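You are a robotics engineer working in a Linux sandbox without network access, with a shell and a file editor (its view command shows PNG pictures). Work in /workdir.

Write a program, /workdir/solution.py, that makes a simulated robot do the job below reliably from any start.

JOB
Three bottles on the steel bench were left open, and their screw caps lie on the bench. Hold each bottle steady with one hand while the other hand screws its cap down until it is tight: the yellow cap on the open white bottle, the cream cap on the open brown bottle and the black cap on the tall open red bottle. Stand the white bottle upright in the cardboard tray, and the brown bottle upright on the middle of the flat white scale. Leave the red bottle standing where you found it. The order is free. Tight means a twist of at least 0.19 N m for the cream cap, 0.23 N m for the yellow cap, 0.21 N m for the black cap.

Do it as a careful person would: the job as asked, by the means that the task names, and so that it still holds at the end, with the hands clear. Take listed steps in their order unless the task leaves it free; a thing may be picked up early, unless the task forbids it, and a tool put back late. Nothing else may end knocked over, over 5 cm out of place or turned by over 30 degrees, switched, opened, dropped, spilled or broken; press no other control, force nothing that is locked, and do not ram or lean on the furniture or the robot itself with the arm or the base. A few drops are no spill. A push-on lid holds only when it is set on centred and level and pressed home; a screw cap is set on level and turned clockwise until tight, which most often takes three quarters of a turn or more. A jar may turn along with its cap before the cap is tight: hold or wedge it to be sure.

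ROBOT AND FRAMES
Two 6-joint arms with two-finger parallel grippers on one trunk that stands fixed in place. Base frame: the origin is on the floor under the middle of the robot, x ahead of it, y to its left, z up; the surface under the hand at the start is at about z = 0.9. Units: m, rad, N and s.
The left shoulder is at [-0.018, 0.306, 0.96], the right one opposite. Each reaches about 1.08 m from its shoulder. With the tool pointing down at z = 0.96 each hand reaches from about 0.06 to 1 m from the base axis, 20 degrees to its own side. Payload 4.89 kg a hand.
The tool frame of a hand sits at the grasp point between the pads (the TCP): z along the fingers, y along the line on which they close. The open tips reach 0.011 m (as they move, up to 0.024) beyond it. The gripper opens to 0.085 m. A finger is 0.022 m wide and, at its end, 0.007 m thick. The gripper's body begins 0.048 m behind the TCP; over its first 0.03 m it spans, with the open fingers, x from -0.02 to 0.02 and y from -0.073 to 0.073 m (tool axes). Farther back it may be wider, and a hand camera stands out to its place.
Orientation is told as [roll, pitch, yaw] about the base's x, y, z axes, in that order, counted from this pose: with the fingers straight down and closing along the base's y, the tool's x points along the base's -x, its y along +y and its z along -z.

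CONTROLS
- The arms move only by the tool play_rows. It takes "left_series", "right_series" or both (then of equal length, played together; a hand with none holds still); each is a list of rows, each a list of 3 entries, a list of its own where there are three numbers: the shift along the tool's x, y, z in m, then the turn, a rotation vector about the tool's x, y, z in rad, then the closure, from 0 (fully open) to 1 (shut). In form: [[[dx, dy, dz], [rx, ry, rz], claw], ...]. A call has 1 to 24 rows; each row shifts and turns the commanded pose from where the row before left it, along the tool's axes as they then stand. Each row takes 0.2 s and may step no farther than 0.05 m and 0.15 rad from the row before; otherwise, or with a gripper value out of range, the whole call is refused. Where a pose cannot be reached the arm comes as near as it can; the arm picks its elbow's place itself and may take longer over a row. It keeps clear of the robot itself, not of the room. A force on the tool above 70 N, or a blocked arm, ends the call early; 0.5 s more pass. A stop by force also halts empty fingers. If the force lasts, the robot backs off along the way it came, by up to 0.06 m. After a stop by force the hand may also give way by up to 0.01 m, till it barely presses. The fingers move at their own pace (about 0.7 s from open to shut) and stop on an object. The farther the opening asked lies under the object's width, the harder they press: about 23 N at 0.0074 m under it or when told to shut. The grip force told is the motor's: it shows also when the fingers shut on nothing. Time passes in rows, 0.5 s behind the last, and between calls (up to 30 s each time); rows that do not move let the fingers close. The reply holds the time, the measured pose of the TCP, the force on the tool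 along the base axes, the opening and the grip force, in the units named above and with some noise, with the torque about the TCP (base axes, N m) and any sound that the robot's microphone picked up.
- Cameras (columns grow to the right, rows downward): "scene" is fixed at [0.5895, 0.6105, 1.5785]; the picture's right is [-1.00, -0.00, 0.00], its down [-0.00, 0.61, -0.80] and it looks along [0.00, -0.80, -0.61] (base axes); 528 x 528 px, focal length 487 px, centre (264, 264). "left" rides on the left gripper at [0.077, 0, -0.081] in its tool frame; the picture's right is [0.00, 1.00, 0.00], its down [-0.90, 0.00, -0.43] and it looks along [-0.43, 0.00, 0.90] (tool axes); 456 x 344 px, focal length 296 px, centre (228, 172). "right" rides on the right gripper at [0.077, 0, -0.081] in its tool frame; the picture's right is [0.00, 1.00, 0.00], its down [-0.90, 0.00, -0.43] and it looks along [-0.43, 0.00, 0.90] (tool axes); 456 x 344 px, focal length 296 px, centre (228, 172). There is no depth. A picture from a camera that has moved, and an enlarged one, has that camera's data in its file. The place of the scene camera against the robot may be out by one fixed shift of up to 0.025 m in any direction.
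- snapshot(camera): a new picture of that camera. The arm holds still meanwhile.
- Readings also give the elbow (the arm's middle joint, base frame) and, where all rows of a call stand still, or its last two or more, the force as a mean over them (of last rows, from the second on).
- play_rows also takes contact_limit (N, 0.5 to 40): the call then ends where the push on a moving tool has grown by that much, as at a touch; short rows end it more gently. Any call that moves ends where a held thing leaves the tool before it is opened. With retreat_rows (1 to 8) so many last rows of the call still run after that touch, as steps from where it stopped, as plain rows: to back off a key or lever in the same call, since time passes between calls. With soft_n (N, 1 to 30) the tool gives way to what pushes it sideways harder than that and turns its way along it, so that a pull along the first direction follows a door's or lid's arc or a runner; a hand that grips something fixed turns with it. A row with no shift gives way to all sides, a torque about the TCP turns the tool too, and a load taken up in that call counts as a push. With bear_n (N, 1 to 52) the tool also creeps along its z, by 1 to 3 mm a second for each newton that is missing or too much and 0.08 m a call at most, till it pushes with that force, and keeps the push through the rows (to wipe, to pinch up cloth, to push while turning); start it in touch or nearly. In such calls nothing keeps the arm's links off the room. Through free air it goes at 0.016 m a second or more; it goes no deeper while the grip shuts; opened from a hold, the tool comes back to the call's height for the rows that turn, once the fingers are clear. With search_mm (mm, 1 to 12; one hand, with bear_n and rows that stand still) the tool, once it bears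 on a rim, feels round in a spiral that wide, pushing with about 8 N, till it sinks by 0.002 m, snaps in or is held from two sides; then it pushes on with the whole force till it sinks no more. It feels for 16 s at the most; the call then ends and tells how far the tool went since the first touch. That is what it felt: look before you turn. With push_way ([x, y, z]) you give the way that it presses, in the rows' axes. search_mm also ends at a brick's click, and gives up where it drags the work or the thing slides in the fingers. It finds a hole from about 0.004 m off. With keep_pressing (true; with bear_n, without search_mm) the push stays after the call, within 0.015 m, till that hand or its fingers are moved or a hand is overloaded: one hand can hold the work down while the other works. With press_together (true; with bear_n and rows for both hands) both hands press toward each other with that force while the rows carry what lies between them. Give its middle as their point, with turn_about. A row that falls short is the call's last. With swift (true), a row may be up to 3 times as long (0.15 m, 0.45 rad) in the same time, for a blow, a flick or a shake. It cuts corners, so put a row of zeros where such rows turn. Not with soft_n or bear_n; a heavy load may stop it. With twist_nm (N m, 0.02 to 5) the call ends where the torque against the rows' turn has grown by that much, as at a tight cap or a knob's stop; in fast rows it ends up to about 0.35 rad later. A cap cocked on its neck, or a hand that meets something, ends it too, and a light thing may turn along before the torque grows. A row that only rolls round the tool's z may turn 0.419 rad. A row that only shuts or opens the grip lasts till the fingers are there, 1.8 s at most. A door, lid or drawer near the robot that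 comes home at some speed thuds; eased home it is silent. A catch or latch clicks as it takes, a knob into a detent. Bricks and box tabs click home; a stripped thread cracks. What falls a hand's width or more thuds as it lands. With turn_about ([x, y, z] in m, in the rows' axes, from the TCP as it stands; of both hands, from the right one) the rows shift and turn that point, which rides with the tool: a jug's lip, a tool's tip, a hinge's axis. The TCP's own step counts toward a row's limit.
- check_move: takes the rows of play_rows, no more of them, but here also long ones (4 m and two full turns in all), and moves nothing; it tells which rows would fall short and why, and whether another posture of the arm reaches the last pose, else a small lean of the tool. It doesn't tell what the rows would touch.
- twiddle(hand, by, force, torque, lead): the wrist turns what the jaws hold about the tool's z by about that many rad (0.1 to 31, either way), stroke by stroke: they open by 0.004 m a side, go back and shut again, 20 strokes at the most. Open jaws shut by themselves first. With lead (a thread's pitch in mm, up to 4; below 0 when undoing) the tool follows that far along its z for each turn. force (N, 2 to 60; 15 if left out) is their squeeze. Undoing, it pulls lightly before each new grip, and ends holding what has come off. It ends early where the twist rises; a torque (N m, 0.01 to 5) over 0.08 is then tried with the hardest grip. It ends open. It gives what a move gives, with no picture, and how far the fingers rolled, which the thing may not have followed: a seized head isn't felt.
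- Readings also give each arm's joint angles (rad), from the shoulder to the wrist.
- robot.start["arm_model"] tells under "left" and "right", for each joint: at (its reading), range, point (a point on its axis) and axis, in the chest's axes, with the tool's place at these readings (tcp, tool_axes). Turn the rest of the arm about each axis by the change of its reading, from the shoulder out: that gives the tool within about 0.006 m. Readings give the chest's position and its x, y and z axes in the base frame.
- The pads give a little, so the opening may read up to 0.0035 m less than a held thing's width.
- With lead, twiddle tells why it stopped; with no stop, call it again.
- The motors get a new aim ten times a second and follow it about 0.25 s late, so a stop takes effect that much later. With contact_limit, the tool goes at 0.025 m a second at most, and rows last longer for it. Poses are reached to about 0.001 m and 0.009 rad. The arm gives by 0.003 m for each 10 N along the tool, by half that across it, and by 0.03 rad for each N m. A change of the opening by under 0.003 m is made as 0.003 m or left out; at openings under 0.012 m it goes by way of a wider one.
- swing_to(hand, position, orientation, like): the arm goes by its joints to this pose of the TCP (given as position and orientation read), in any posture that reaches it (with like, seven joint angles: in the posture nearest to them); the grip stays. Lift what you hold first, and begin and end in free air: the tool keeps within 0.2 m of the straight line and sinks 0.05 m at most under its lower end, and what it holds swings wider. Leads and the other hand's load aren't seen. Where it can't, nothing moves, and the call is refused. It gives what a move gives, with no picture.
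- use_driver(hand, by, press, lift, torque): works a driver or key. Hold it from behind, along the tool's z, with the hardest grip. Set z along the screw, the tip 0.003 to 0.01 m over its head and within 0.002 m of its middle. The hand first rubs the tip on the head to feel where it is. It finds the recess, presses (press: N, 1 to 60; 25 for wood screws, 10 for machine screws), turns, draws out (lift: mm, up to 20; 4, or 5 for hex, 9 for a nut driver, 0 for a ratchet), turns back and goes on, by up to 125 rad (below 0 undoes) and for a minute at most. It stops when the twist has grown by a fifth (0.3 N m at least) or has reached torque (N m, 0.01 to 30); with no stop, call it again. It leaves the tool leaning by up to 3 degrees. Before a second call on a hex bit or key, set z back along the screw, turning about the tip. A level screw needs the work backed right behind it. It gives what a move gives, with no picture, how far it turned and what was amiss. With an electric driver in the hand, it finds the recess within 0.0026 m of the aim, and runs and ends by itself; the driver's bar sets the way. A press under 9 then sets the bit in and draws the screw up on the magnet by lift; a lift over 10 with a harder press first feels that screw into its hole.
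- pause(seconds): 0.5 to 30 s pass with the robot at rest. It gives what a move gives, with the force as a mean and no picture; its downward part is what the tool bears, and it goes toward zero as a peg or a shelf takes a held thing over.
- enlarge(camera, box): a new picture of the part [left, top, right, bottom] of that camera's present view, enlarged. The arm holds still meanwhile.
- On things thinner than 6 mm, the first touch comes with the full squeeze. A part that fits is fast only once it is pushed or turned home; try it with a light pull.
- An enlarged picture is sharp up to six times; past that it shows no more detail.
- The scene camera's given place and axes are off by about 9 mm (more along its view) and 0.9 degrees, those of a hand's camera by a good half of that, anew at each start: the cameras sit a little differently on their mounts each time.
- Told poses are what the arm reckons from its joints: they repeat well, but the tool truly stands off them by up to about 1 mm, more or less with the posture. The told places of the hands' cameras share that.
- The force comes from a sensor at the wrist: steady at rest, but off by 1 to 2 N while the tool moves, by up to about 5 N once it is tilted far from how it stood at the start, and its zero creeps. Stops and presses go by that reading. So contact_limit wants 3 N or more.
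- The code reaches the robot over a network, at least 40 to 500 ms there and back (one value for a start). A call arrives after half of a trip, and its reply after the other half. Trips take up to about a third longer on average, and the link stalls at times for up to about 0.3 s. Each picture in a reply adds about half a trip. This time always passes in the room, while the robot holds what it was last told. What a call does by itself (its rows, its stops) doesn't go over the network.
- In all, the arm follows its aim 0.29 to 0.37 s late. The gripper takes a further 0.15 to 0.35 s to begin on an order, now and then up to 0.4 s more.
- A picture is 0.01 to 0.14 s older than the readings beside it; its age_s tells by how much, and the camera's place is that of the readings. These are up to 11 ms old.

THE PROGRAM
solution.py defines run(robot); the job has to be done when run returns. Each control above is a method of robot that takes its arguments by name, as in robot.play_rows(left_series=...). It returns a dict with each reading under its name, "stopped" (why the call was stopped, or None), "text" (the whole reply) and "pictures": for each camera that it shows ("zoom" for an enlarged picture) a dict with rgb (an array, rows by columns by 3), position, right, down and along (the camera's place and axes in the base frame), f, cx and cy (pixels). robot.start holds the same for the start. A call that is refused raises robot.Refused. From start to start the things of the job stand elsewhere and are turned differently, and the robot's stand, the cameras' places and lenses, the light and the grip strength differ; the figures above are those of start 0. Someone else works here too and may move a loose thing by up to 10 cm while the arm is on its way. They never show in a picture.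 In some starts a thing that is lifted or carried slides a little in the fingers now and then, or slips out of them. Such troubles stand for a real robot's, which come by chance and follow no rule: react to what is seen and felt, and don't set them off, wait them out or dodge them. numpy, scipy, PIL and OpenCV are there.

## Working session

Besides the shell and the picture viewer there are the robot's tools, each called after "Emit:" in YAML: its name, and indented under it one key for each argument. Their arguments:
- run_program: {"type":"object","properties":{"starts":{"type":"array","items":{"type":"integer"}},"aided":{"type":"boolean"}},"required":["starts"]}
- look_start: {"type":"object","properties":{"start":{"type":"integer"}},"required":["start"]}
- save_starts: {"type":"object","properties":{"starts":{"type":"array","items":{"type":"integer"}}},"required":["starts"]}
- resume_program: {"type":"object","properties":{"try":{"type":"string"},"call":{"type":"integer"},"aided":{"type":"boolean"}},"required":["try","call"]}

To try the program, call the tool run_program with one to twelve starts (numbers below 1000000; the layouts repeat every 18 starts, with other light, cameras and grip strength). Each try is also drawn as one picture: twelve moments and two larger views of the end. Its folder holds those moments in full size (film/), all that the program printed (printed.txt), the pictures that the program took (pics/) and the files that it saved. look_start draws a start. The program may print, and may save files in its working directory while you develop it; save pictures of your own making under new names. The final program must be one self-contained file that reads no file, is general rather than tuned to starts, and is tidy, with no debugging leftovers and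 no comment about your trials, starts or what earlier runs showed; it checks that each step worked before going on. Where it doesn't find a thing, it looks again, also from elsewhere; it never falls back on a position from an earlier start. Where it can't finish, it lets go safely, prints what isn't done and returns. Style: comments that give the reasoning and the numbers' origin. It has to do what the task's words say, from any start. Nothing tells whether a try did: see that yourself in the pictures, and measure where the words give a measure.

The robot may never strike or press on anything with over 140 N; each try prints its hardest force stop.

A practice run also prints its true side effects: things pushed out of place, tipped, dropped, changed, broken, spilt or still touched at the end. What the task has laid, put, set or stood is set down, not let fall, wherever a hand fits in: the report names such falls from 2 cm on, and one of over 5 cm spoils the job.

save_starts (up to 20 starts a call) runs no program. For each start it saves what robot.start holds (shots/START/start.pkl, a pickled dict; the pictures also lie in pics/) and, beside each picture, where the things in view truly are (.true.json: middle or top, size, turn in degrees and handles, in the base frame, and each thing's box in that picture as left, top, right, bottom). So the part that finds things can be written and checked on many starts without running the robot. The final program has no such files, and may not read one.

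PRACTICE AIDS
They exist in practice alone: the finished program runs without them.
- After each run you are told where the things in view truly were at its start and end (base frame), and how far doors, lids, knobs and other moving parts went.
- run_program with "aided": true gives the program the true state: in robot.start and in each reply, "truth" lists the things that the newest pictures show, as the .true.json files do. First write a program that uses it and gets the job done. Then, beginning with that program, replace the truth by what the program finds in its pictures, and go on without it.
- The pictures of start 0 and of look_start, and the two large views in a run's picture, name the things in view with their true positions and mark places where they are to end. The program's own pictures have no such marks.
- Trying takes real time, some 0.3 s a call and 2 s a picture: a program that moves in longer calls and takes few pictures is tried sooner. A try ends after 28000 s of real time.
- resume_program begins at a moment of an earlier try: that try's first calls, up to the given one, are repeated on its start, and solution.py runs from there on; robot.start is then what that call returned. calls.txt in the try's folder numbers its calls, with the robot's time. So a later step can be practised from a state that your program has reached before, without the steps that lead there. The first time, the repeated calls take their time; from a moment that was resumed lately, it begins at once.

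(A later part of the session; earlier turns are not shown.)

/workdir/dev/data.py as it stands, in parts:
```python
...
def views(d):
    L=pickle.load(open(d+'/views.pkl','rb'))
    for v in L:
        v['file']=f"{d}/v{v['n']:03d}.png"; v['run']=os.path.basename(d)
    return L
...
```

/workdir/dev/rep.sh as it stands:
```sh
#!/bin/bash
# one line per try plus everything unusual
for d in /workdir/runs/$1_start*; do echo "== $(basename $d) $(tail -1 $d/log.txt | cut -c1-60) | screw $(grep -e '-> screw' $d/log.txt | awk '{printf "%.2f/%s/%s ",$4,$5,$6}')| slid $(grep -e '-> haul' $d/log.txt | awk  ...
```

Emit:
run_program:
  starts: [124,125,126,127,128,129,130,131]
  aided: true

```text
start 124: the program ran to its end; ended at 593 s after 291 calls; force stops 0; side effects: display tray was pushed out of place; picture: runs/022_start124/film.png
truly, at the start (base frame, m): fabric whitener bottle middle [0.579, 0.068, 0.998], turned 44.0 degrees; pine disinfectant bottle middle [0.591, -0.101, 0.992], turned 138.0 degrees; red floor cleaner bottle middle [0.542, -0.28, 1.033], turned 0.0 degrees; display tray top [0.795, 0.088, 0.904], turned -43.0 degrees; kitchen scale pan top [0.78, -0.21, 0.918], turned -90.0 degrees; black cap middle [0.43, -0.28, 0.914], turned -90.0 degrees; yellow cap middle [0.45, 0.14, 0.911], turned -90.0 degrees; cream cap middle [0.45, -0.08, 0.909], turned -90.0 degrees; kitchen scale tare button middle [0.676, -0.265, 0.919], slid to -0.0 (shut 0.0, open 0.002)
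truly, at the end (base frame, m): fabric whitener bottle middle [0.911, 0.075, 1.002], turned 36.0 degrees; pine disinfectant bottle middle [0.779, -0.213, 1.01], turned 135.0 degrees; red floor cleaner bottle middle [0.542, -0.279, 1.033], turned 0.0 degrees; kitchen scale pan top [0.78, -0.21, 0.918], turned -90.0 degrees; black cap middle [0.542, -0.279, 1.156], turned -79.0 degrees
truly, parts that move: kitchen scale tare button slides from 0 (shut) to 2 (open) mm: -0 at the start, -0 to -0 on the way, -0 at the end; price checker switch turns from 8 (shut) to -8 (open) degrees: -8 at the start, -8 to -8 on the way, -8 at the end
{'thing': np.str_('black'), 'at': 0.7732871052133301}
Looking again, since the black cap has left the fingers.

start 125: the program ran to its end; ended at 525 s after 285 calls; force stops 0; side effects: none; picture: runs/022_start125/film.png
truly, at the start (base frame, m): fabric whitener bottle middle [0.592, 0.187, 0.998], turned 30.0 degrees; pine disinfectant bottle middle [0.628, 0.058, 0.992], turned 105.0 degrees; red floor cleaner bottle middle [0.653, -0.167, 1.033], turned 150.0 degrees; display tray top [0.866, 0.199, 0.904], turned 166.0 degrees; kitchen scale pan top [0.857, -0.11, 0.918], turned -90.0 degrees; black cap middle [0.43, -0.18, 0.914], turned -90.0 degrees; yellow cap middle [0.45, 0.24, 0.911], turned -90.0 degrees
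truly, at the end (base frame, m): fabric whitener bottle middle [0.866, 0.199, 1.002], turned 34.0 degrees; pine disinfectant bottle middle [0.858, -0.107, 1.01], turned 98.0 degrees; red floor cleaner bottle middle [0.653, -0.167, 1.033], turned 149.0 degrees; kitchen scale pan top [0.857, -0.11, 0.918], turned -90.0 degrees; black cap middle [0.653, -0.167, 1.156], turned -60.0 degrees
truly, parts that move: kitchen scale tare button slides from 0 (shut) to 2 (open) mm: -0 at the start, -0 to -0 on the way, -0 at the end; price checker switch turns from 8 (shut) to -8 (open) degrees: -8 at the start, -8 to -8 on the way, -8 at the end; left cupboard door turns from 0 (shut) to 100 (open) degrees: 0 at the start, 0 to 0 on the way, 0 at the end
{'thing': np.str_('black'), 'at': 0.7098894711139937}
Looking again, since the right hand fell short (the held thing left the tool).

start 126: the program ran to its end; ended at 1241 s after 562 calls; force stops 0; side effects: floral/cap on the floor; picture: runs/022_start126/film.png
truly, at the start (base frame, m): fabric whitener bottle middle [0.675, 0.013, 0.998], turned 55.0 degrees; pine disinfectant bottle middle [0.687, -0.186, 0.992], turned -127.0 degrees; red floor cleaner bottle middle [0.693, -0.373, 1.033], turned -14.0 degrees; display tray top [0.896, 0.031, 0.904], turned 139.0 degrees; kitchen scale pan top [0.895, -0.26, 0.918], turned -90.0 degrees; black cap middle [0.53, -0.33, 0.914], turned -90.0 degrees; yellow cap middle [0.55, 0.09, 0.911], turned -90.0 degrees
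truly, at the end (base frame, m): fabric whitener bottle middle [0.895, 0.027, 1.002], turned 71.0 degrees; pine disinfectant bottle middle [0.896, -0.266, 1.01], turned -135.0 degrees; red floor cleaner bottle middle [0.693, -0.373, 1.033], turned -14.0 degrees; display tray top [0.896, 0.031, 0.904], turned 139.0 degrees; kitchen scale pan top [0.895, -0.26, 0.918], turned -90.0 degrees
truly, parts that move: kitchen scale tare button slides from 0 (shut) to 2 (open) mm: -0 at the start, -0 to -0 on the way, -0 at the end; top bench drawer slides from 0 (shut) to 400 (open) mm: 0 at the start, 0 to 0 on the way, 0 at the end; price checker switch turns from 8 (shut) to -8 (open) degrees: -8 at the start, -8 to -8 on the way, -8 at the end
{'thing': np.str_('black'), 'at': 0.6834748947842899}
Looking again, since the right hand fell short (the held thing left the tool).
Looking again, since the black cap cannot be made out.
Looking again, since the black cap cannot be made out.
Looking again, since the black cap cannot be made out.
Looking again, since the black cap cannot be made out.
Looking again, since the black cap cannot be made out.
Looking again, since the black cap cannot be made out.
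Looking again, since the black cap cannot be made out.
Not done: the red bottle is not capped tight, since the black cap cannot be made out.

start 127: the program ran to its end; ended at 1036 s after 377 calls; force stops 0; side effects: whitener tipped; whitener was dropped, not set down; picture: runs/022_start127/film.png
truly, at the start (base frame, m): fabric whitener bottle middle [0.679, 0.187, 0.998], turned 105.0 degrees; pine disinfectant bottle middle [0.722, -0.13, 0.992], turned -90.0 degrees; red floor cleaner bottle middle [0.694, -0.332, 1.033], turned 140.0 degrees; display tray top [0.88, 0.046, 0.904], turned -116.0 degrees; kitchen scale pan top [0.96, -0.26, 0.918], turned -90.0 degrees; black cap middle [0.53, -0.33, 0.914], turned -90.0 degrees; cream cap middle [0.55, -0.13, 0.909], turned -90.0 degrees
truly, at the end (base frame, m): fabric whitener bottle middle [0.94, 0.033, 0.954], turned -94.0 degrees; pine disinfectant bottle middle [0.956, -0.265, 1.01], turned -93.0 degrees; red floor cleaner bottle middle [0.693, -0.333, 1.033], turned 140.0 degrees; display tray top [0.896, 0.057, 0.904], turned -119.0 degrees; black cap middle [0.693, -0.333, 1.156], turned -25.0 degrees
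truly, parts that move: kitchen scale tare button slides from 0 (shut) to 2 (open) mm: -0 at the start, -0 to -0 on the way, -0 at the end; price checker switch turns from 8 (shut) to -8 (open) degrees: -8 at the start, -8 to -8 on the way, -8 at the end
{'thing': np.str_('white'), 'at': 0.7916011024721115}
Looking again, since the left hand fell short (the held thing left the tool).
Looking again, since the white bottle is not where it was.
Looking again, since the white bottle is not where it was.
Looking again, since the white bottle is not where it was.
Looking again, since the white bottle is not where it was.
Looking again, since the white bottle is not where it was.
Looking again, since the white bottle is not where it was.
Looking again, since the white bottle is not where it was.
Not done: the white bottle is not seen standing in its place, since the white bottle is not where it was.

start 128: the program ran to its end; ended at 496 s after 267 calls; force stops 0; side effects: none; picture: runs/022_start128/film.png
truly, at the start (base frame, m): fabric whitener bottle middle [0.629, 0.095, 0.998], turned -157.0 degrees; pine disinfectant bottle middle [0.677, -0.11, 0.992], turned 108.0 degrees; red floor cleaner bottle middle [0.596, -0.33, 1.033], turned 0.0 degrees; display tray top [0.889, 0.045, 0.904], turned 75.0 degrees; kitchen scale pan top [0.834, -0.26, 0.918], turned -90.0 degrees; yellow cap middle [0.5, 0.09, 0.911], turned -90.0 degrees; cream cap middle [0.5, -0.13, 0.909], turned -90.0 degrees
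truly, at the end (base frame, m): fabric whitener bottle middle [0.887, 0.044, 1.002], turned -145.0 degrees; pine disinfectant bottle middle [0.831, -0.256, 1.01], turned 105.0 degrees; red floor cleaner bottle middle [0.596, -0.33, 1.033], turned 0.0 degrees; display tray top [0.889, 0.045, 0.904], turned 75.0 degrees; kitchen scale pan top [0.834, -0.26, 0.918], turned -90.0 degrees; black cap middle [0.596, -0.33, 1.156], turned -17.0 degrees
truly, parts that move: kitchen scale tare button slides from 0 (shut) to 2 (open) mm: -0 at the start, -0 to -0 on the way, -0 at the end; price checker switch turns from 8 (shut) to -8 (open) degrees: -8 at the start, -8 to -8 on the way, -8 at the end
{'thing': np.str_('cream'), 'at': 0.7645607115890447}
Looking again, since the cream cap has left the fingers.

start 129: the program ran to its end; ended at 724 s after 300 calls; force stops 0; side effects: none; picture: runs/022_start129/film.png
truly, at the start (base frame, m): fabric whitener bottle middle [0.703, 0.061, 0.998], turned 10.0 degrees; pine disinfectant bottle middle [0.666, -0.048, 0.992], turned 67.0 degrees; red floor cleaner bottle middle [0.627, -0.193, 1.033], turned 37.0 degrees; display tray top [0.917, 0.196, 0.904], turned 132.0 degrees; kitchen scale pan top [0.913, -0.16, 0.918], turned -90.0 degrees; yellow cap middle [0.5, 0.19, 0.911], turned -90.0 degrees; black cap middle [0.48, -0.23, 0.914], turned -90.0 degrees; cream cap middle [0.5, -0.03, 0.909], turned -90.0 degrees
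truly, at the end (base frame, m): fabric whitener bottle middle [0.917, 0.193, 1.002], turned 82.0 degrees; pine disinfectant bottle middle [0.911, -0.163, 1.01], turned 95.0 degrees; red floor cleaner bottle middle [0.626, -0.199, 1.033], turned 37.0 degrees; kitchen scale pan top [0.913, -0.16, 0.918], turned -90.0 degrees; black cap middle [0.626, -0.199, 1.156], turned -17.0 degrees
truly, parts that move: kitchen scale tare button slides from 0 (shut) to 2 (open) mm: -0 at the start, -0 to -0 on the way, -0 at the end; price checker switch turns from 8 (shut) to -8 (open) degrees: -8 at the start, -8 to -8 on the way, -8 at the end; left cupboard door turns from 0 (shut) to 100 (open) degrees: 0 at the start, 0 to 0 on the way, 0 at the end
{'thing': np.str_('brown'), 'at': 0.4690536174232825}
Looking again, since the left hand fell short (the held thing left the tool).
Looking again, since the left hand has no clear way.

start 130: the program ran to its end; ended at 556 s after 247 calls; force stops 0; side effects: none; picture: runs/022_start130/film.png
truly, at the start (base frame, m): fabric whitener bottle middle [0.719, 0.145, 0.998], turned -110.0 degrees; pine disinfectant bottle middle [0.712, -0.037, 0.992], turned -77.0 degrees; red floor cleaner bottle middle [0.723, -0.257, 1.033], turned 15.0 degrees; display tray top [0.943, 0.11, 0.904], turned -154.0 degrees; kitchen scale pan top [0.928, -0.161, 0.918], turned -90.0 degrees; black cap middle [0.53, -0.28, 0.914], turned -90.0 degrees; cream cap middle [0.55, -0.08, 0.909], turned -90.0 degrees; yellow cap middle [0.55, 0.14, 0.911], turned -90.0 degrees
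truly, at the end (base frame, m): fabric whitener bottle middle [0.938, 0.112, 1.002], turned -89.0 degrees; pine disinfectant bottle middle [0.928, -0.161, 1.01], turned -74.0 degrees; red floor cleaner bottle middle [0.723, -0.257, 1.033], turned 15.0 degrees; display tray top [0.943, 0.11, 0.904], turned -154.0 degrees; kitchen scale pan top [0.928, -0.161, 0.918], turned -90.0 degrees; black cap middle [0.723, -0.257, 1.156], turned -19.0 degrees
truly, parts that move: kitchen scale tare button slides from 0 (shut) to 2 (open) mm: -0 at the start, -0 to -0 on the way, -0 at the end; price checker switch turns from 8 (shut) to -8 (open) degrees: -8 at the start, -8 to -8 on the way, -8 at the end
{'thing': np.str_('brown'), 'at': 0.41313648307632}
Looking again, since the left hand fell short (stopped in row 5 (left hand): the held thing left the tool; the commanded pose is now the measured one).

start 131: the program ran to its end; ended at 564 s after 267 calls; force stops 0; side effects: none; picture: runs/022_start131/film.png
truly, at the start (base frame, m): fabric whitener bottle middle [0.643, 0.059, 0.998], turned 115.0 degrees; pine disinfectant bottle middle [0.569, -0.08, 0.992], turned -90.0 degrees; red floor cleaner bottle middle [0.569, -0.28, 1.033], turned 0.0 degrees; display tray top [0.86, 0.103, 0.904], turned 147.0 degrees; kitchen scale pan top [0.807, -0.21, 0.918], turned -90.0 degrees; black cap middle [0.48, -0.28, 0.914], turned -90.0 degrees; cream cap middle [0.5, -0.08, 0.909], turned -90.0 degrees; yellow cap middle [0.5, 0.14, 0.911], turned -90.0 degrees
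truly, at the end (base frame, m): fabric whitener bottle middle [0.861, 0.099, 1.002], turned 142.0 degrees; pine disinfectant bottle middle [0.804, -0.203, 1.01], turned -65.0 degrees; red floor cleaner bottle middle [0.569, -0.279, 1.033], turned 0.0 degrees; black cap middle [0.569, -0.279, 1.156], turned -21.0 degrees
truly, parts that move: kitchen scale tare button slides from 0 (shut) to 2 (open) mm: -0 at the start, -0 to -0 on the way, -0 at the end; left cupboard door turns from 0 (shut) to 100 (open) degrees: 0 at the start, 0 to 0 on the way, 0 at the end
{'thing': np.str_('brown'), 'at': 0.5775257699158909}
Looking again, since the left hand fell short (the held thing left the tool).
```

```bash
cd /workdir; dev/rep.sh 022; cat /tmp/f_early.txt /tmp/f_any.txt | awk '$3!="ok" || NF>11' | cut -c1-420; wc -l /tmp/f_*.txt
```

```text
== 022_start124  592.6 END cpu 103.324 calls 291 views 45 | screw 7.64/0.32/0.006 7.65/0.29/0.01 7.71/0.36/0.002 | slid 29.392 0.011 9.411 0.302 310.702 -0.721 | search 2
 145.6 TRUTH MOVED tray [0.795, 0.088, -0.75, 0.0, 0.0] [0.909, 0.069, -0.367, 0.0, 0.0] None
 396.1 ODD 192 right {}  [542.8, -277.5, 1240.7, 0.016, -0.005] w 0.085 F [-1.1, -0.6, 0.4] M 0.01 {'heard': 'thud'}
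 396.1 ODD DROPPED black [0.543, -0.278, 1.241, 0.016, -0.005]
 398.4 SETBACK in hold the black cap has left the fingers
 398.4 SETBACK in cap_bottle the black cap has left the fingers
 398.4 SETBACK in finish the black cap has left the fingers
 158.8   look v14 tray [0.912, 0.061, -0.371, 0.0, 0.0] shift 120.2 match 0.597 seen 0.857 err [-0.6, -7.2] cpu 0.9
== 022_start125  524.8 END cpu 109.549 calls 285 views 42 | screw 7.66/0.31/0.008 9.52/0.31/0.012 9.20/0.32/0.003 | slid 0.111 3.111 211.111 | search 0
 316.6 ODD 166 right {}  [615.8, -169.7, 1240.7, 0.142, 0.004] w 0.085 F [-0.5, -0.6, -0.5] M 0.0 {'heard': 'thud'}
 316.6 ODD DROPPED black [0.616, -0.17, 1.241, 0.142, 0.004]
 318.3 SETBACK in hold the right hand fell short (the held thing left the tool)
 318.3 SETBACK in cap_bottle the right hand fell short (the held thing left the tool)
 318.3 SETBACK in finish the right hand fell short (the held thing left the tool)
 395.8   look v34 black [0.366, -0.13, 0.0, 0.0, 0.0] shift 20.1 match 0.513 seen 1.0 err [1.8, -2.1] cpu 1.6
== 022_start126 1241.4 END cpu 537.406 calls 562 views 141 | screw 7.70/0.36/0.008 7.66/0.27/0.01 | slid -0.808 0.192 210.292 | search 1
 363.2 ODD 171 right {}  [664.8, -366.8, 1240.2, -0.098, -0.002] w 0.085 F [-0.6, 0.4, 0.4] M -0.02 {'heard': 'thud, thud, thud'}
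 363.2 ODD DROPPED black [0.665, -0.367, 1.24, -0.098, -0.002]
 365.3 SETBACK in hold the right hand fell short (the held thing left the tool)
 365.3 SETBACK in cap_bottle the right hand fell short (the held thing left the tool)
 365.3 SETBACK in finish the right hand fell short (the held thing left the tool)
 443.8   -> survey v39 {'white': ([0.897, 0.024, -0.0, 0.004, 0.0], [2.4, -3.1]), 'brown': ([0.898, -0.271, -0.0, 0.018, 0.0], [2.0, -4.8]), 'red': ([0.692, -0.375, -0.24, 0.0, 0.0], [-0.8, 
 498.5 SETBACK in watch the black cap cannot be made out
 498.5 SETBACK in finish the black cap cannot be made out
 571.7   -> survey v56 {'white': ([0.897, 0.024, -0.0, 0.004, 0.0], [2.4, -3.2]), 'brown': ([0.898, -0.271, -0.0, 0.018, 0.0], [1.5, -4.7]), 'red': ([0.692, -0.375, -0.24, 0.0, 0.0], [-0.5, 
 621.7 SETBACK in watch the black cap cannot be made out
 621.7 SETBACK in finish the black cap cannot be made out
 694.3   -> survey v71 {'white': ([0.897, 0.024, -0.0, 0.004, 0.0], [2.2, -2.9]), 'brown': ([0.898, -0.271, 0.0, 0.018, 0.0], [1.9, -5.1]), 'red': ([0.692, -0.375, -0.249, 0.0, 0.0], [-0.7, 
 728.2 SETBACK in watch the black cap cannot be made out
 728.2 SETBACK in finish the black cap cannot be made out
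 803.8   -> survey v85 {'white': ([0.897, 0.024, 0.0, 0.004, 0.0], [2.4, -3.3]), 'brown': ([0.898, -0.271, 0.0, 0.018, 0.0], [1.6, -4.5]), 'red': ([0.693, -0.376, -0.24, 0.0, 0.0], [-0.5, -2
 835.1 SETBACK in watch the black cap cannot be made out
 835.1 SETBACK in finish the black cap cannot be made out
 908.2   -> survey v99 {'white': ([0.897, 0.024, -0.0, 0.004, 0.0], [2.2, -2.9]), 'brown': ([0.897, -0.27, 0.0, 0.018, 0.0], [1.3, -4.2]), 'red': ([0.692, -0.375, -0.249, 0.0, 0.0], [-1.0, -
 939.9 SETBACK in watch the black cap cannot be made out
 939.9 SETBACK in finish the black cap cannot be made out
1012.9   -> survey v113 {'white': ([0.898, 0.024, 0.0, 0.004, 0.0], [2.7, -2.8]), 'brown': ([0.897, -0.27, 0.0, 0.018, 0.0], [0.9, -4.2]), 'red': ([0.693, -0.375, -0.231, 0.0, 0.0], [-0.4, -
1050.6 SETBACK in watch the black cap cannot be made out
1050.6 SETBACK in finish the black cap cannot be made out
1122.4   -> survey v127 {'white': ([0.897, 0.024, 0.0, 0.004, 0.0], [2.5, -3.4]), 'brown': ([0.897, -0.27, -0.0, 0.018, 0.0], [1.2, -4.0]), 'red': ([0.692, -0.375, -0.24, 0.0, 0.0], [-1.0, -
1157.7 SETBACK in watch the black cap cannot be made out
1157.7 SETBACK in finish the black cap cannot be made out
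1231.7   -> survey v141 {'white': ([0.897, 0.024, 0.0, 0.004, 0.0], [2.5, -3.4]), 'brown': ([0.897, -0.27, 0.0, 0.018, 0.0], [1.3, -4.1]), 'red': ([0.692, -0.375, -0.249, 0.0, 0.0], [-1.0, -
 479.3   look v45 black [0.88, -0.381, 4.28, 0.018, 1.571] shift 215.7 match 0.308 seen 0.866 err [349.9, -51.1] cpu 1.8
 491.9   look v46 black [1.052, -0.332, 1.34, 0.018, 1.571] shift 178.7 match 0.377 seen 0.89 err [521.9, -2.4] cpu 1.8
 592.2   look v59 black [1.35, -0.334, -1.401, 0.018, 1.571] shift 298.3 match 0.313 seen 0.76 err [820.2, -3.7] cpu 1.8
 614.1   look v61 black [1.337, -0.418, 1.13, 0.018, 1.571] shift 85.0 match 0.37 seen 1.0 err [807.5, -87.7] cpu 1.9
 716.7   look v75 black [1.441, -0.604, 3.975, 0.018, 1.571] shift 213.4 match 0.356 seen 1.0 err [911.2, -274.3] cpu 2.1
 824.6   look v89 black [1.467, -0.605, 4.01, 0.018, 1.571] shift 26.1 match 0.394 seen 1.0 err [937.3, -274.6] cpu 0.2
 924.1   look v102 black [1.529, -0.799, 0.528, 0.018, 1.571] shift 204.3 match 0.369 seen 0.55 err [999.2, -469.3] cpu 1.3
1032.8   look v116 black [1.452, -1.035, -0.545, 0.018, 1.571] shift 248.0 match 0.356 seen 1.0 err [922.3, -705.1] cpu 3.0
1140.8   look v130 black [1.494, -1.255, 4.054, 0.018, 1.571] shift 223.3 match 0.388 seen 0.606 err [963.6, -924.6] cpu 1.5
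1146.1   look v131 black [1.553, -1.248, 3.966, 0.018, 1.571] shift 59.7 match 0.444 seen 1.0 err [1023.0, -918.3] cpu 0.2
== 022_start127 1035.5 END cpu 501.993 calls 377 views 76 | screw 7.71/0.33/0.007 7.75/0.28/0.011 7.70/0.31/0.009 | slid -0.09 | search 1
 158.8 ODD DROPPED white [0.862, 0.057, 1.125, -0.3, 0.965]
 161.0 SETBACK in haul the left hand fell short (the held thing left the tool)
 161.0 SETBACK in carry the left hand fell short (the held thing left the tool)
 161.0 SETBACK in finish the left hand fell short (the held thing left the tool)
 580.1 SETBACK in carry the white bottle is not where it was
 580.1 SETBACK in finish the white bottle is not where it was
 639.1 SETBACK in carry the white bottle is not where it was
 639.1 SETBACK in finish the white bottle is not where it was
 713.2 SETBACK in carry the white bottle is not where it was
 713.2 SETBACK in finish the white bottle is not where it was
 783.0 SETBACK in carry the white bottle is not where it was
 783.0 SETBACK in finish the white bottle is not where it was
 844.5 SETBACK in carry the white bottle is not where it was
 844.5 SETBACK in finish the white bottle is not where it was
 909.0 SETBACK in carry the white bottle is not where it was
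 909.0 SETBACK in finish the white bottle is not where it was
 977.0 SETBACK in carry the white bottle is not where it was
 977.0 SETBACK in finish the white bottle is not where it was
== 022_start128  495.7 END cpu 99.947 calls 267 views 39 | screw 7.69/0.31/0.007 7.65/0.31/0.002 7.68/0.28/0.011 | slid -0.208 117.392 0.19 0.39 -0.008 | search 1
 190.7 ODD 99 right {}  [676.7, -108.5, 1159.4, 0.276, 0.0] w 0.085 F [0.5, -0.3, 0.0] M 0.01 {'heard': 'thud'}
 190.7 ODD DROPPED cream [0.677, -0.108, 1.159, 0.276, 0.0]
 192.3 SETBACK in hold the cream cap has left the fingers
 192.3 SETBACK in cap_bottle the cream cap has left the fingers
 192.3 SETBACK in finish the cream cap has left the fingers
== 022_start129  724.1 END cpu 116.737 calls 300 views 48 | screw 7.73/0.32/0.008 7.65/0.25/0.01 7.68/0.3/0.002 | slid -0.708 3.392 -0.62 0.192 -0.3 0.0 | search 2
 352.6 ODD DROPPED brown [0.821, -0.12, 1.061, -1.002, 0.957]
 358.3 SETBACK in haul the left hand fell short (the held thing left the tool)
 358.3 SETBACK in carry the left hand fell short (the held thing left the tool)
 358.3 SETBACK in finish the left hand fell short (the held thing left the tool)
 432.4 SETBACK in hold the left hand has no clear way
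 432.4 SETBACK in cap_bottle the left hand has no clear way
 432.4 SETBACK in finish the left hand has no clear way
 525.2 BRING room 5.019
== 022_start130  556.0 END cpu 105.799 calls 247 views 42 | screw 7.63/0.31/0.007 7.71/0.3/0.01 7.69/0.27/-0.003 | slid -0.389 25.411 4.792 | search 1
 310.0 ODD DROPPED brown [0.825, -0.1, 1.061, -0.795, 0.957]
 314.2 ODD 139 left {}  5 (left hand): the held thing left the tool; the commanded pose is now the  [763.8, -64.9, 1059.8, -0.801, 0.951] w 0.053 F [1.9, -4.2, 4.4] M 0.24 
 314.2 SETBACK in haul the left hand fell short (stopped in row 5 (left hand): the held thing left the tool; the commanded pose is now the measured one)
 314.2 SETBACK in carry the left hand fell short (stopped in row 5 (left hand): the held thing left the tool; the commanded pose is now the measured one)
 314.2 SETBACK in finish the left hand fell short (stopped in row 5 (left hand): the held thing left the tool; the commanded pose is now the measured one)
 318.7 TRUTH MOVED brown [0.746, -0.047, -1.274, 0.0, 0.0] [0.722, -0.022, -1.344, -0.006, 0.0] 21
 323.8 TRUTH MOVED brown [0.722, -0.022, -1.344, -0.006, 0.0] [0.745, -0.046, -1.309, 0.0, 0.0] 0
== 022_start131  564.1 END cpu 95.795 calls 267 views 40 | screw 7.68/0.34/0.007 7.67/0.26/0.009 7.65/0.28/0.001 | slid -0.508 -0.424 113.576 -0.118 -0.208 | search 2
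 323.8 ODD DROPPED brown [0.735, -0.167, 1.061, -1.446, 0.965]
 329.5 SETBACK in haul the left hand fell short (the held thing left the tool)
 329.5 SETBACK in carry the left hand fell short (the held thing left the tool)
 329.5 SETBACK in finish the left hand fell short (the held thing left the tool)
208 10 FAIL None calls 122 cpu 48   CRASH ):   File "/workdir/dev/fake.py", line 106, in <module>     try: j.work()          ~~~~~~^^   File "<string>", line 1611, in work   File "<string>", line 1567, in finish   File "<string>", line 1515, in cap_bottle   File "<string>", line 1426, in seat   File "<string>", line 684, in move   File "<string>", line 661, in play   File "<string>", line 650, in call   File "/workdi
220 4 FAIL None calls 103 cpu 35   CRASH ):   File "/workdir/dev/fake.py", line 106, in <module>     try: j.work()          ~~~~~~^^   File "<string>", line 1611, in work   File "<string>", line 1567, in finish   File "<string>", line 1515, in cap_bottle   File "<string>", line 1426, in seat   File "<string>", line 684, in move   File "<string>", line 661, in play   File "<string>", line 650, in call   File "/workdir
224 8 FAIL None calls 111 cpu 39   CRASH 6, in <module>     try: j.work()          ~~~~~~^^   File "<string>", line 1611, in work   File "<string>", line 1567, in finish   File "<string>", line 1516, in cap_bottle   File "<string>", line 1469, in screw   File "<string>", line 1458, in regrip   File "<string>", line 684, in move   File "<string>", line 661, in play   File "<string>", line 650, in call   File "/workdir
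225 9 FAIL None calls 112 cpu 36   CRASH ):   File "/workdir/dev/fake.py", line 106, in <module>     try: j.work()          ~~~~~~^^   File "<string>", line 1611, in work   File "<string>", line 1567, in finish   File "<string>", line 1515, in cap_bottle   File "<string>", line 1426, in seat   File "<string>", line 684, in move   File "<string>", line 661, in play   File "<string>", line 650, in call   File "/workdir
226 10 FAIL None calls 122 cpu 54   CRASH ):   File "/workdir/dev/fake.py", line 106, in <module>     try: j.work()          ~~~~~~^^   File "<string>", line 1611, in work   File "<string>", line 1567, in finish   File "<string>", line 1515, in cap_bottle   File "<string>", line 1426, in seat   File "<string>", line 684, in move   File "<string>", line 661, in play   File "<string>", line 650, in call   File "/workdi
237 3 FAIL None calls 103 cpu 35   CRASH ):   File "/workdir/dev/fake.py", line 106, in <module>     try: j.work()          ~~~~~~^^   File "<string>", line 1611, in work   File "<string>", line 1567, in finish   File "<string>", line 1515, in cap_bottle   File "<string>", line 1426, in seat   File "<string>", line 684, in move   File "<string>", line 661, in play   File "<string>", line 650, in call   File "/workdir
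239 5 FAIL None calls 121 cpu 62   CRASH ):   File "/workdir/dev/fake.py", line 106, in <module>     try: j.work()          ~~~~~~^^   File "<string>", line 1611, in work   File "<string>", line 1567, in finish   File "<string>", line 1515, in cap_bottle   File "<string>", line 1426, in seat   File "<string>", line 684, in move   File "<string>", line 661, in play   File "<string>", line 650, in call   File "/workdir
243 9 FAIL None calls 121 cpu 38   CRASH 6, in <module>     try: j.work()          ~~~~~~^^   File "<string>", line 1611, in work   File "<string>", line 1567, in finish   File "<string>", line 1516, in cap_bottle   File "<string>", line 1469, in screw   File "<string>", line 1458, in regrip   File "<string>", line 684, in move   File "<string>", line 661, in play   File "<string>", line 650, in call   File "/workdir
244 10 FAIL None calls 131 cpu 48   CRASH 6, in <module>     try: j.work()          ~~~~~~^^   File "<string>", line 1611, in work   File "<string>", line 1567, in finish   File "<string>", line 1516, in cap_bottle   File "<string>", line 1469, in screw   File "<string>", line 1458, in regrip   File "<string>", line 684, in move   File "<string>", line 661, in play   File "<string>", line 650, in call   File "/workdi
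246 12 FAIL None calls 102 cpu 45   CRASH ):   File "/workdir/dev/fake.py", line 106, in <module>     try: j.work()          ~~~~~~^^   File "<string>", line 1611, in work   File "<string>", line 1567, in finish   File "<string>", line 1515, in cap_bottle   File "<string>", line 1426, in seat   File "<string>", line 684, in move   File "<string>", line 661, in play   File "<string>", line 650, in call   File "/workdi
248 14 ok ('scale', [-0.045, 0.055], 71) calls 141 cpu 33 {'scale': (-0.008, 90, 54, ['move', 'haul', 'carry', 'deliver'])} 
249 15 FAIL None calls 111 cpu 35   CRASH ):   File "/workdir/dev/fake.py", line 106, in <module>     try: j.work()          ~~~~~~^^   File "<string>", line 1611, in work   File "<string>", line 1567, in finish   File "<string>", line 1515, in cap_bottle   File "<string>", line 1426, in seat   File "<string>", line 684, in move   File "<string>", line 661, in play   File "<string>", line 650, in call   File "/workdi
252 0 FAIL None calls 111 cpu 30   CRASH 6, in <module>     try: j.work()          ~~~~~~^^   File "<string>", line 1611, in work   File "<string>", line 1567, in finish   File "<string>", line 1516, in cap_bottle   File "<string>", line 1469, in screw   File "<string>", line 1458, in regrip   File "<string>", line 684, in move   File "<string>", line 661, in play   File "<string>", line 650, in call   File "/workdir
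256 4 ok ('black', [0.099, -0.002], 61) calls 166 cpu 59   the brown bottle is not seen in the hand that holds it.
257 5 ok ('red', [-0.055, 0.08], 98) calls 145 cpu 33 {'red': (-0.035, 112, 41, ['move', 'settle', 'reach_down', 'pick_cap'])} 
263 11 FAIL None calls 112 cpu 36   CRASH 6, in <module>     try: j.work()          ~~~~~~^^   File "<string>", line 1611, in work   File "<string>", line 1567, in finish   File "<string>", line 1516, in cap_bottle   File "<string>", line 1469, in screw   File "<string>", line 1458, in regrip   File "<string>", line 684, in move   File "<string>", line 661, in play   File "<string>", line 650, in call   File "/workdi
268 16 ok ('red', [-0.02, -0.09], 90) calls 180 cpu 68   the red bottle no longer stands where both hands reach it.
   72 /tmp/f_any.txt
   72 /tmp/f_early.txt
  144 total
```

```bash
cd /workdir; grep -n -A16 "approach #.* white" runs/022_start124/log.txt | head -24 | cut -c1-420; python3 - <<'EOF'
import sys; sys.path.insert(0,'/workdir/dev')
from data import *
L=views('/workdir/runs/022_start124')
for n in (11,12,13,14): v=L[n-1]; print(n,v['tag'],np.round(v['hands'][v['cam']]['pose'],4),v['hands'][v['cam']]['width'],v['raw']['white'],v['raw']['tray'])
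a=np.hstack([cv2.imread(L[n-1]['file']) for n in (11,12,13,14)])
L=views('/workdir/runs/022_start127')
ns=[v['n'] for v in L if v['tag']=='stand_up'][:1]; print(ns,[(v['n'],v['tag']) for v in L[10:45]])
for n in (ns[0]-1,ns[0]): v=L[n-1]; print(n,v['tag'],np.round(v['hands'][v['cam']]['pose'],4),np.round(v['places']['white'],3),v['raw']['white'])
b=np.hstack([cv2.imread(L[n-1]['file']) for n in (13,ns[0]-2,ns[0]-1,ns[0])])
cv2.imwrite('dev/t.png',np.vstack([a,b]))
EOF
grep -B12 -e "-> screw 9" runs/022_start125/log.txt | cut -c1-220; grep -m1 -A14 CRASH /tmp/f_any.txt | cut -c700-1200
```

```text
26: 121.2 approach #57 white
27- 134.7   -> approach left [0.136, 0.004, 0.96, 0.067] [[0.577, 0.064, 1.038, 0.139, 0.96], [0.577, 0.064, 1.123, 0.139, 0.96], [0.756, 0.066, 1.123, 0.221, 0.96], [0.791, 0.081, 1.123, 0.084, 0.96], [0.791, 0.081, 1.042, 0.084, 0.96]]
28- 134.7   look v12 white [0.581, 0.066, -0.0, 0.0, 0.0] shift 1.3 match 0.634 seen 0.936 err [1.1, -0.3] cpu 0.1
29- 139.2 haul #65 left
30- 145.6 TRUTH MOVED tray [0.795, 0.088, -0.75, 0.0, 0.0] [0.909, 0.069, -0.367, 0.0, 0.0] None
31- 145.6   tilt v13 0.0
32- 150.7   play 69 left {'contact_limit': 5}  16 (left hand): the force on the tool changed by as much as was asked; the  [791.2, 82.3, 1071.4, 0.087, 0.965] w 0.062 F [1.2, -0.5, -2.4] M 0.08 
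33- 150.7   -> haul slid 29.392
34- 153.8 watch #71 tray white
35- 158.8   look v14 white [0.79, 0.078, -0.0, 0.004, 0.0] shift 5.7 match 0.686 seen 1.0 err [-3.3, -3.9] cpu 0.8
36- 158.8   look v14 tray [0.912, 0.061, -0.371, 0.0, 0.0] shift 120.2 match 0.597 seen 0.857 err [-0.6, -7.2] cpu 0.9
37- 163.8   look v15 white [0.792, 0.086, -0.0, 0.0, 0.0] shift 7.8 match 0.611 seen 1.0 err [-1.1, 3.5] cpu 0.8
38- 163.8   look v15 tray [0.913, 0.074, -0.353, 0.0, 0.0] shift 12.9 match 0.447 seen 0.777 err [0.3, 5.7] cpu 0.9
39- 163.8 carry #77 white
40: 163.8 approach #77 white
41- 177.4   -> approach left [0.136, 0.004, 1.1, 0.067] [[0.789, 0.085, 1.038, 0.262, 1.1], [0.789, 0.085, 1.123, 0.262, 1.1], [0.802, 0.081, 1.123, 0.161, 1.1], [0.91, 0.073, 1.123, 0.109, 1.1], [0.91, 0.073, 1.042, 0.109, 1.1]]
42- 177.4   look v16 white [0.796, 0.081, -0.0, 0.0, 0.0] shift 5.4 match 0.58 seen 0.853 err [2.5, -0.5] cpu 0.1
43- 182.0 haul #85 left
44- 187.1   tilt v17 0.0
45- 193.7   play 89 left {'contact_limit': 5}  24 (left hand): the force on the tool changed by as much as was asked; the  [910.1, 73.6, 1041.6, 0.107, 1.103] w 0.066 F [0.7, 0.2, -1.7] M 0.06 
46- 193.7   -> haul slid 0.011
47- 196.8 watch #91 tray white
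48- 202.5   look v18 white [0.909, 0.07, -0.0, 0.004, 0.0] shift 5.8 match 0.647 seen 1.0 err [-2.1, -5.1] cpu 0.4
49- 202.5   look v18 tray [0.913, 0.061, -0.371, 0.0, 0.0] shift 12.4 match 0.654 seen 0.932 err [0.3, -6.7] cpu 0.5
11 watch [ 0.6241  0.1632  1.33   -0.424   0.031 ] 0.05 {'name': 'fabric whitener bottle', 'centre': [0.58, 0.066, 0.998], 'size': [0.068, 0.068, 0.197], 'yaw': 43.0, 'tilt': 0, 'foot_top_z': [0.9, 1.097]} {'name': 'display tray', 'top': [0.795, 0.088, 0.904], 'size': [0.159, 0.234], 'yaw': -43.0}
12 carry [0.5023 0.054  1.0485 0.1305 0.96  ] 0.0848 {'name': 'fabric whitener bottle', 'centre': [0.58, 0.066, 0.998], 'size': [0.068, 0.068, 0.197], 'yaw': 43.0, 'tilt': 0, 'foot_top_z': [0.9, 1.097]} {'name': 'display tray', 'top': [0.795, 0.088, 0.904], 'size': [0.159, 0.234], 'yaw': -43.0}
13 set_down [0.7909 0.0822 1.1243 0.087  0.963 ] 0.0619 {'name': 'fabric whitener bottle', 'centre': [0.791, 0.083, 1.052], 'size': [0.068, 0.068, 0.197], 'yaw': 45.0, 'tilt': 1, 'foot_top_z': [0.952, 1.152]} {'name': 'display tray', 'top': [0.909, 0.069, 0.904], 'size': [0.159, 0.234], 'yaw': -21.0}
14 watch [ 0.6231  0.1601  1.3303 -0.436   0.028 ] 0.0828 {'name': 'fabric whitener bottle', 'centre': [0.793, 0.082, 0.998], 'size': [0.068, 0.068, 0.197], 'yaw': 45.0, 'tilt': 0, 'foot_top_z': [0.9, 1.097]} {'name': 'display tray', 'top': [0.913, 0.068, 0.904], 'size': [0.159, 0.234], 'yaw': -21.0}
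[36] [(11, 'seat'), (12, 'watch'), (13, 'carry'), (14, 'survey'), (15, 'survey'), (16, 'survey'), (17, 'survey'), (18, 'survey'), (19, 'survey'), (20, 'w'), (21, 'w'), (22, 'pick_cap'), (23, 'hold'), (24, 'hold'), (25, 'seat'), (26, 'watch'), (27, 'carry'), (28, 'set_down'), (29, 'watch'), (30, 'pick_cap'), (31, 'hold'), (32, 'hold'), (33, 'seat'), (34, 'watch'), (35, 'watch'), (36, 'stand_up'), (37, 'survey'), (38, 'survey'), (39, 'watch'), (40, 'watch'), (41, 'watch'), (42, 'stand_up'), (43, 'survey'), (44, 'survey'), (45, 'watch')]
35 watch [ 0.629   0.1729  1.3306 -0.4075  0.18  ] [0.824 0.021 0.153 0.036 1.25 ] {'name': 'fabric whitener bottle', 'centre': [0.94, 0.033, 0.954], 'size': [0.068, 0.068, 0.197], 'yaw': -94.0, 'tilt': 79, 'foot_top_z': [0.887, 1.02]}
36 stand_up [0.8749 0.0284 1.0653 0.159  0.316 ] [0.824 0.021 0.153 0.036 1.25 ] {'name': 'fabric whitener bottle', 'centre': [0.94, 0.033, 0.954], 'size': [0.068, 0.068, 0.197], 'yaw': -94.0, 'tilt': 79, 'foot_top_z': [0.887, 1.02]}
 160.2   play 80 left {'contact_limit': 8}  [449.9, 21.3, 927.8, -0.026, 0.0] w 0.05 F [-0.3, 0.2, 1.0] M 0.02 
 162.9 hold #82 left brown
 167.6   look v16 brown [0.628, 0.059, -0.0, 0.0, 0.0] shift 1.7 match 0.536 seen 1.0 err [-0.4, 0.7] cpu 1.1
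 173.6   look v17 brown [0.628, 0.059, -0.0, 0.0, 0.0] shift 0.3 match 0.524 seen 1.0 err [-0.4, 1.0] cpu 1.0
 178.6 seat #91 left brown 2.434
 183.5   look v18 brown [0.628, 0.06, -0.0, 0.0, 0.0] shift 1.4 match 0.463 seen 0.913 err [-1.4, 1.5] cpu 1.7
 189.9   play 95 left {'contact_limit': 4}  15 (left hand): the force on the tool changed by as much as was asked; the  [627.9, 61.1, 1106.0, 2.435, 0.0] w 0.03 F [-0.1, 0.2, 1.5] M 0.01 
 189.9 screw #95 left brown 2.434 -3.166
 196.7   play 99 left {'bear_n': 5, 'twist_nm': 0.1}  8 (left hand): the torque grew by the amount asked; the commanded pose is n [628.7, 60.6, 1104.5, 1.062, 0.003] w 0.03 F [0.4, 0.1, 1.5] M -0.02 
 216.8   play 111 left {'bear_n': 5, 'twist_nm': 0.1}  [627.1, 60.1, 1101.6, -2.367, 0.004] w 0.03 F [-0.7, -4.6, 4.9] M 0.03 
 217.7   play 112 left {'bear_n': 5, 'twist_nm': 0.1}  [627.0, 59.9, 1101.4, -2.568, 0.002] w 0.03 F [-1.0, -4.4, 3.7] M 0.04 
 234.0   play 117 left {'bear_n': 5, 'twist_nm': 0.1}  13 (left hand): the torque grew by the amount asked; the commanded pose is  [628.6, 61.0, 1097.7, -0.031, 0.003] w 0.03 F [0.2, -0.6, 0.7] M -0.14 
 239.2   -> screw 9.517 0.31 0.012
--
 411.6 hold #213 right red
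 418.2   look v36 red [0.654, -0.168, -0.545, 0.0, 0.0] shift 0.9 match 0.619 seen 1.0 err [0.9, -1.0] cpu 0.4
 423.5   look v37 red [0.654, -0.168, -0.545, 0.0, 0.0] shift 0.3 match 0.609 seen 1.0 err [0.9, -1.3] cpu 0.5
 428.0 seat #222 right red 2.992
 432.9   look v38 red [0.654, -0.167, -0.537, 0.0, 0.0] shift 1.2 match 0.589 seen 0.969 err [1.1, -0.1] cpu 0.9
 440.3   play 227 right {'contact_limit': 4}  19 (right hand): the force on the tool changed by as much as was asked; the [654.5, -166.7, 1179.2, 2.993, -0.002] w 0.036 F [0.0, -0.5, -0.3] M 0.0 
 440.3 screw #227 right red 2.992 -2.608
 446.0   play 231 right {'bear_n': 5, 'twist_nm': 0.1}  4 (right hand): the torque grew by the amount asked; the commanded pose is  [654.1, -168.2, 1177.3, 2.471, -0.0] w 0.036 F [0.1, -1.8, 1.6] M 0.0 
 458.8   play 243 right {'bear_n': 5, 'twist_nm': 0.1}  3 (right hand): the torque grew by the amount asked; the commanded pose is  [653.9, -166.9, 1175.7, 2.777, -0.009] w 0.037 F [-0.5, -1.2, -0.5] M -0.08 
 476.4   play 255 right {'bear_n': 5, 'twist_nm': 0.1}  [653.0, -166.2, 1172.4, -1.813, -0.002] w 0.036 F [-0.7, 1.6, 5.2] M 0.03 
 477.3   play 256 right {'bear_n': 5, 'twist_nm': 0.1}  [653.3, -166.0, 1172.2, -2.01, 0.0] w 0.036 F [-0.9, 2.3, 5.4] M 0.04 
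 493.5   play 261 right {'bear_n': 5, 'twist_nm': 0.1}  15 (right hand): the torque grew by the amount asked; the commanded pose is [652.6, -166.7, 1168.7, 0.492, 0.0] w 0.036 F [-0.6, -1.2, -0.1] M -0.17 
 496.9   -> screw 9.202 0.32 0.003
not in busy]); p=s.T[n].copy(); p[:2]+=s.rng.uniform(0.04,0.1)*heading(s.rng.uniform(0,6.3))   File "numpy/random/_generator.pyx", line 869, in numpy.random._generator.Generator.choice ValueError: a cannot be empty unless no samples are taken 











ot in busy]); p=s.T[n].copy(); p[:2]+=s.rng.uniform(0.04,0.1)*heading(s.rng.uniform(0,6.3))   File "numpy/random/_generator.pyx", line 869, in numpy.random._generator.Generator.choice ValueError: a cannot be empty unless no samples are taken 
```

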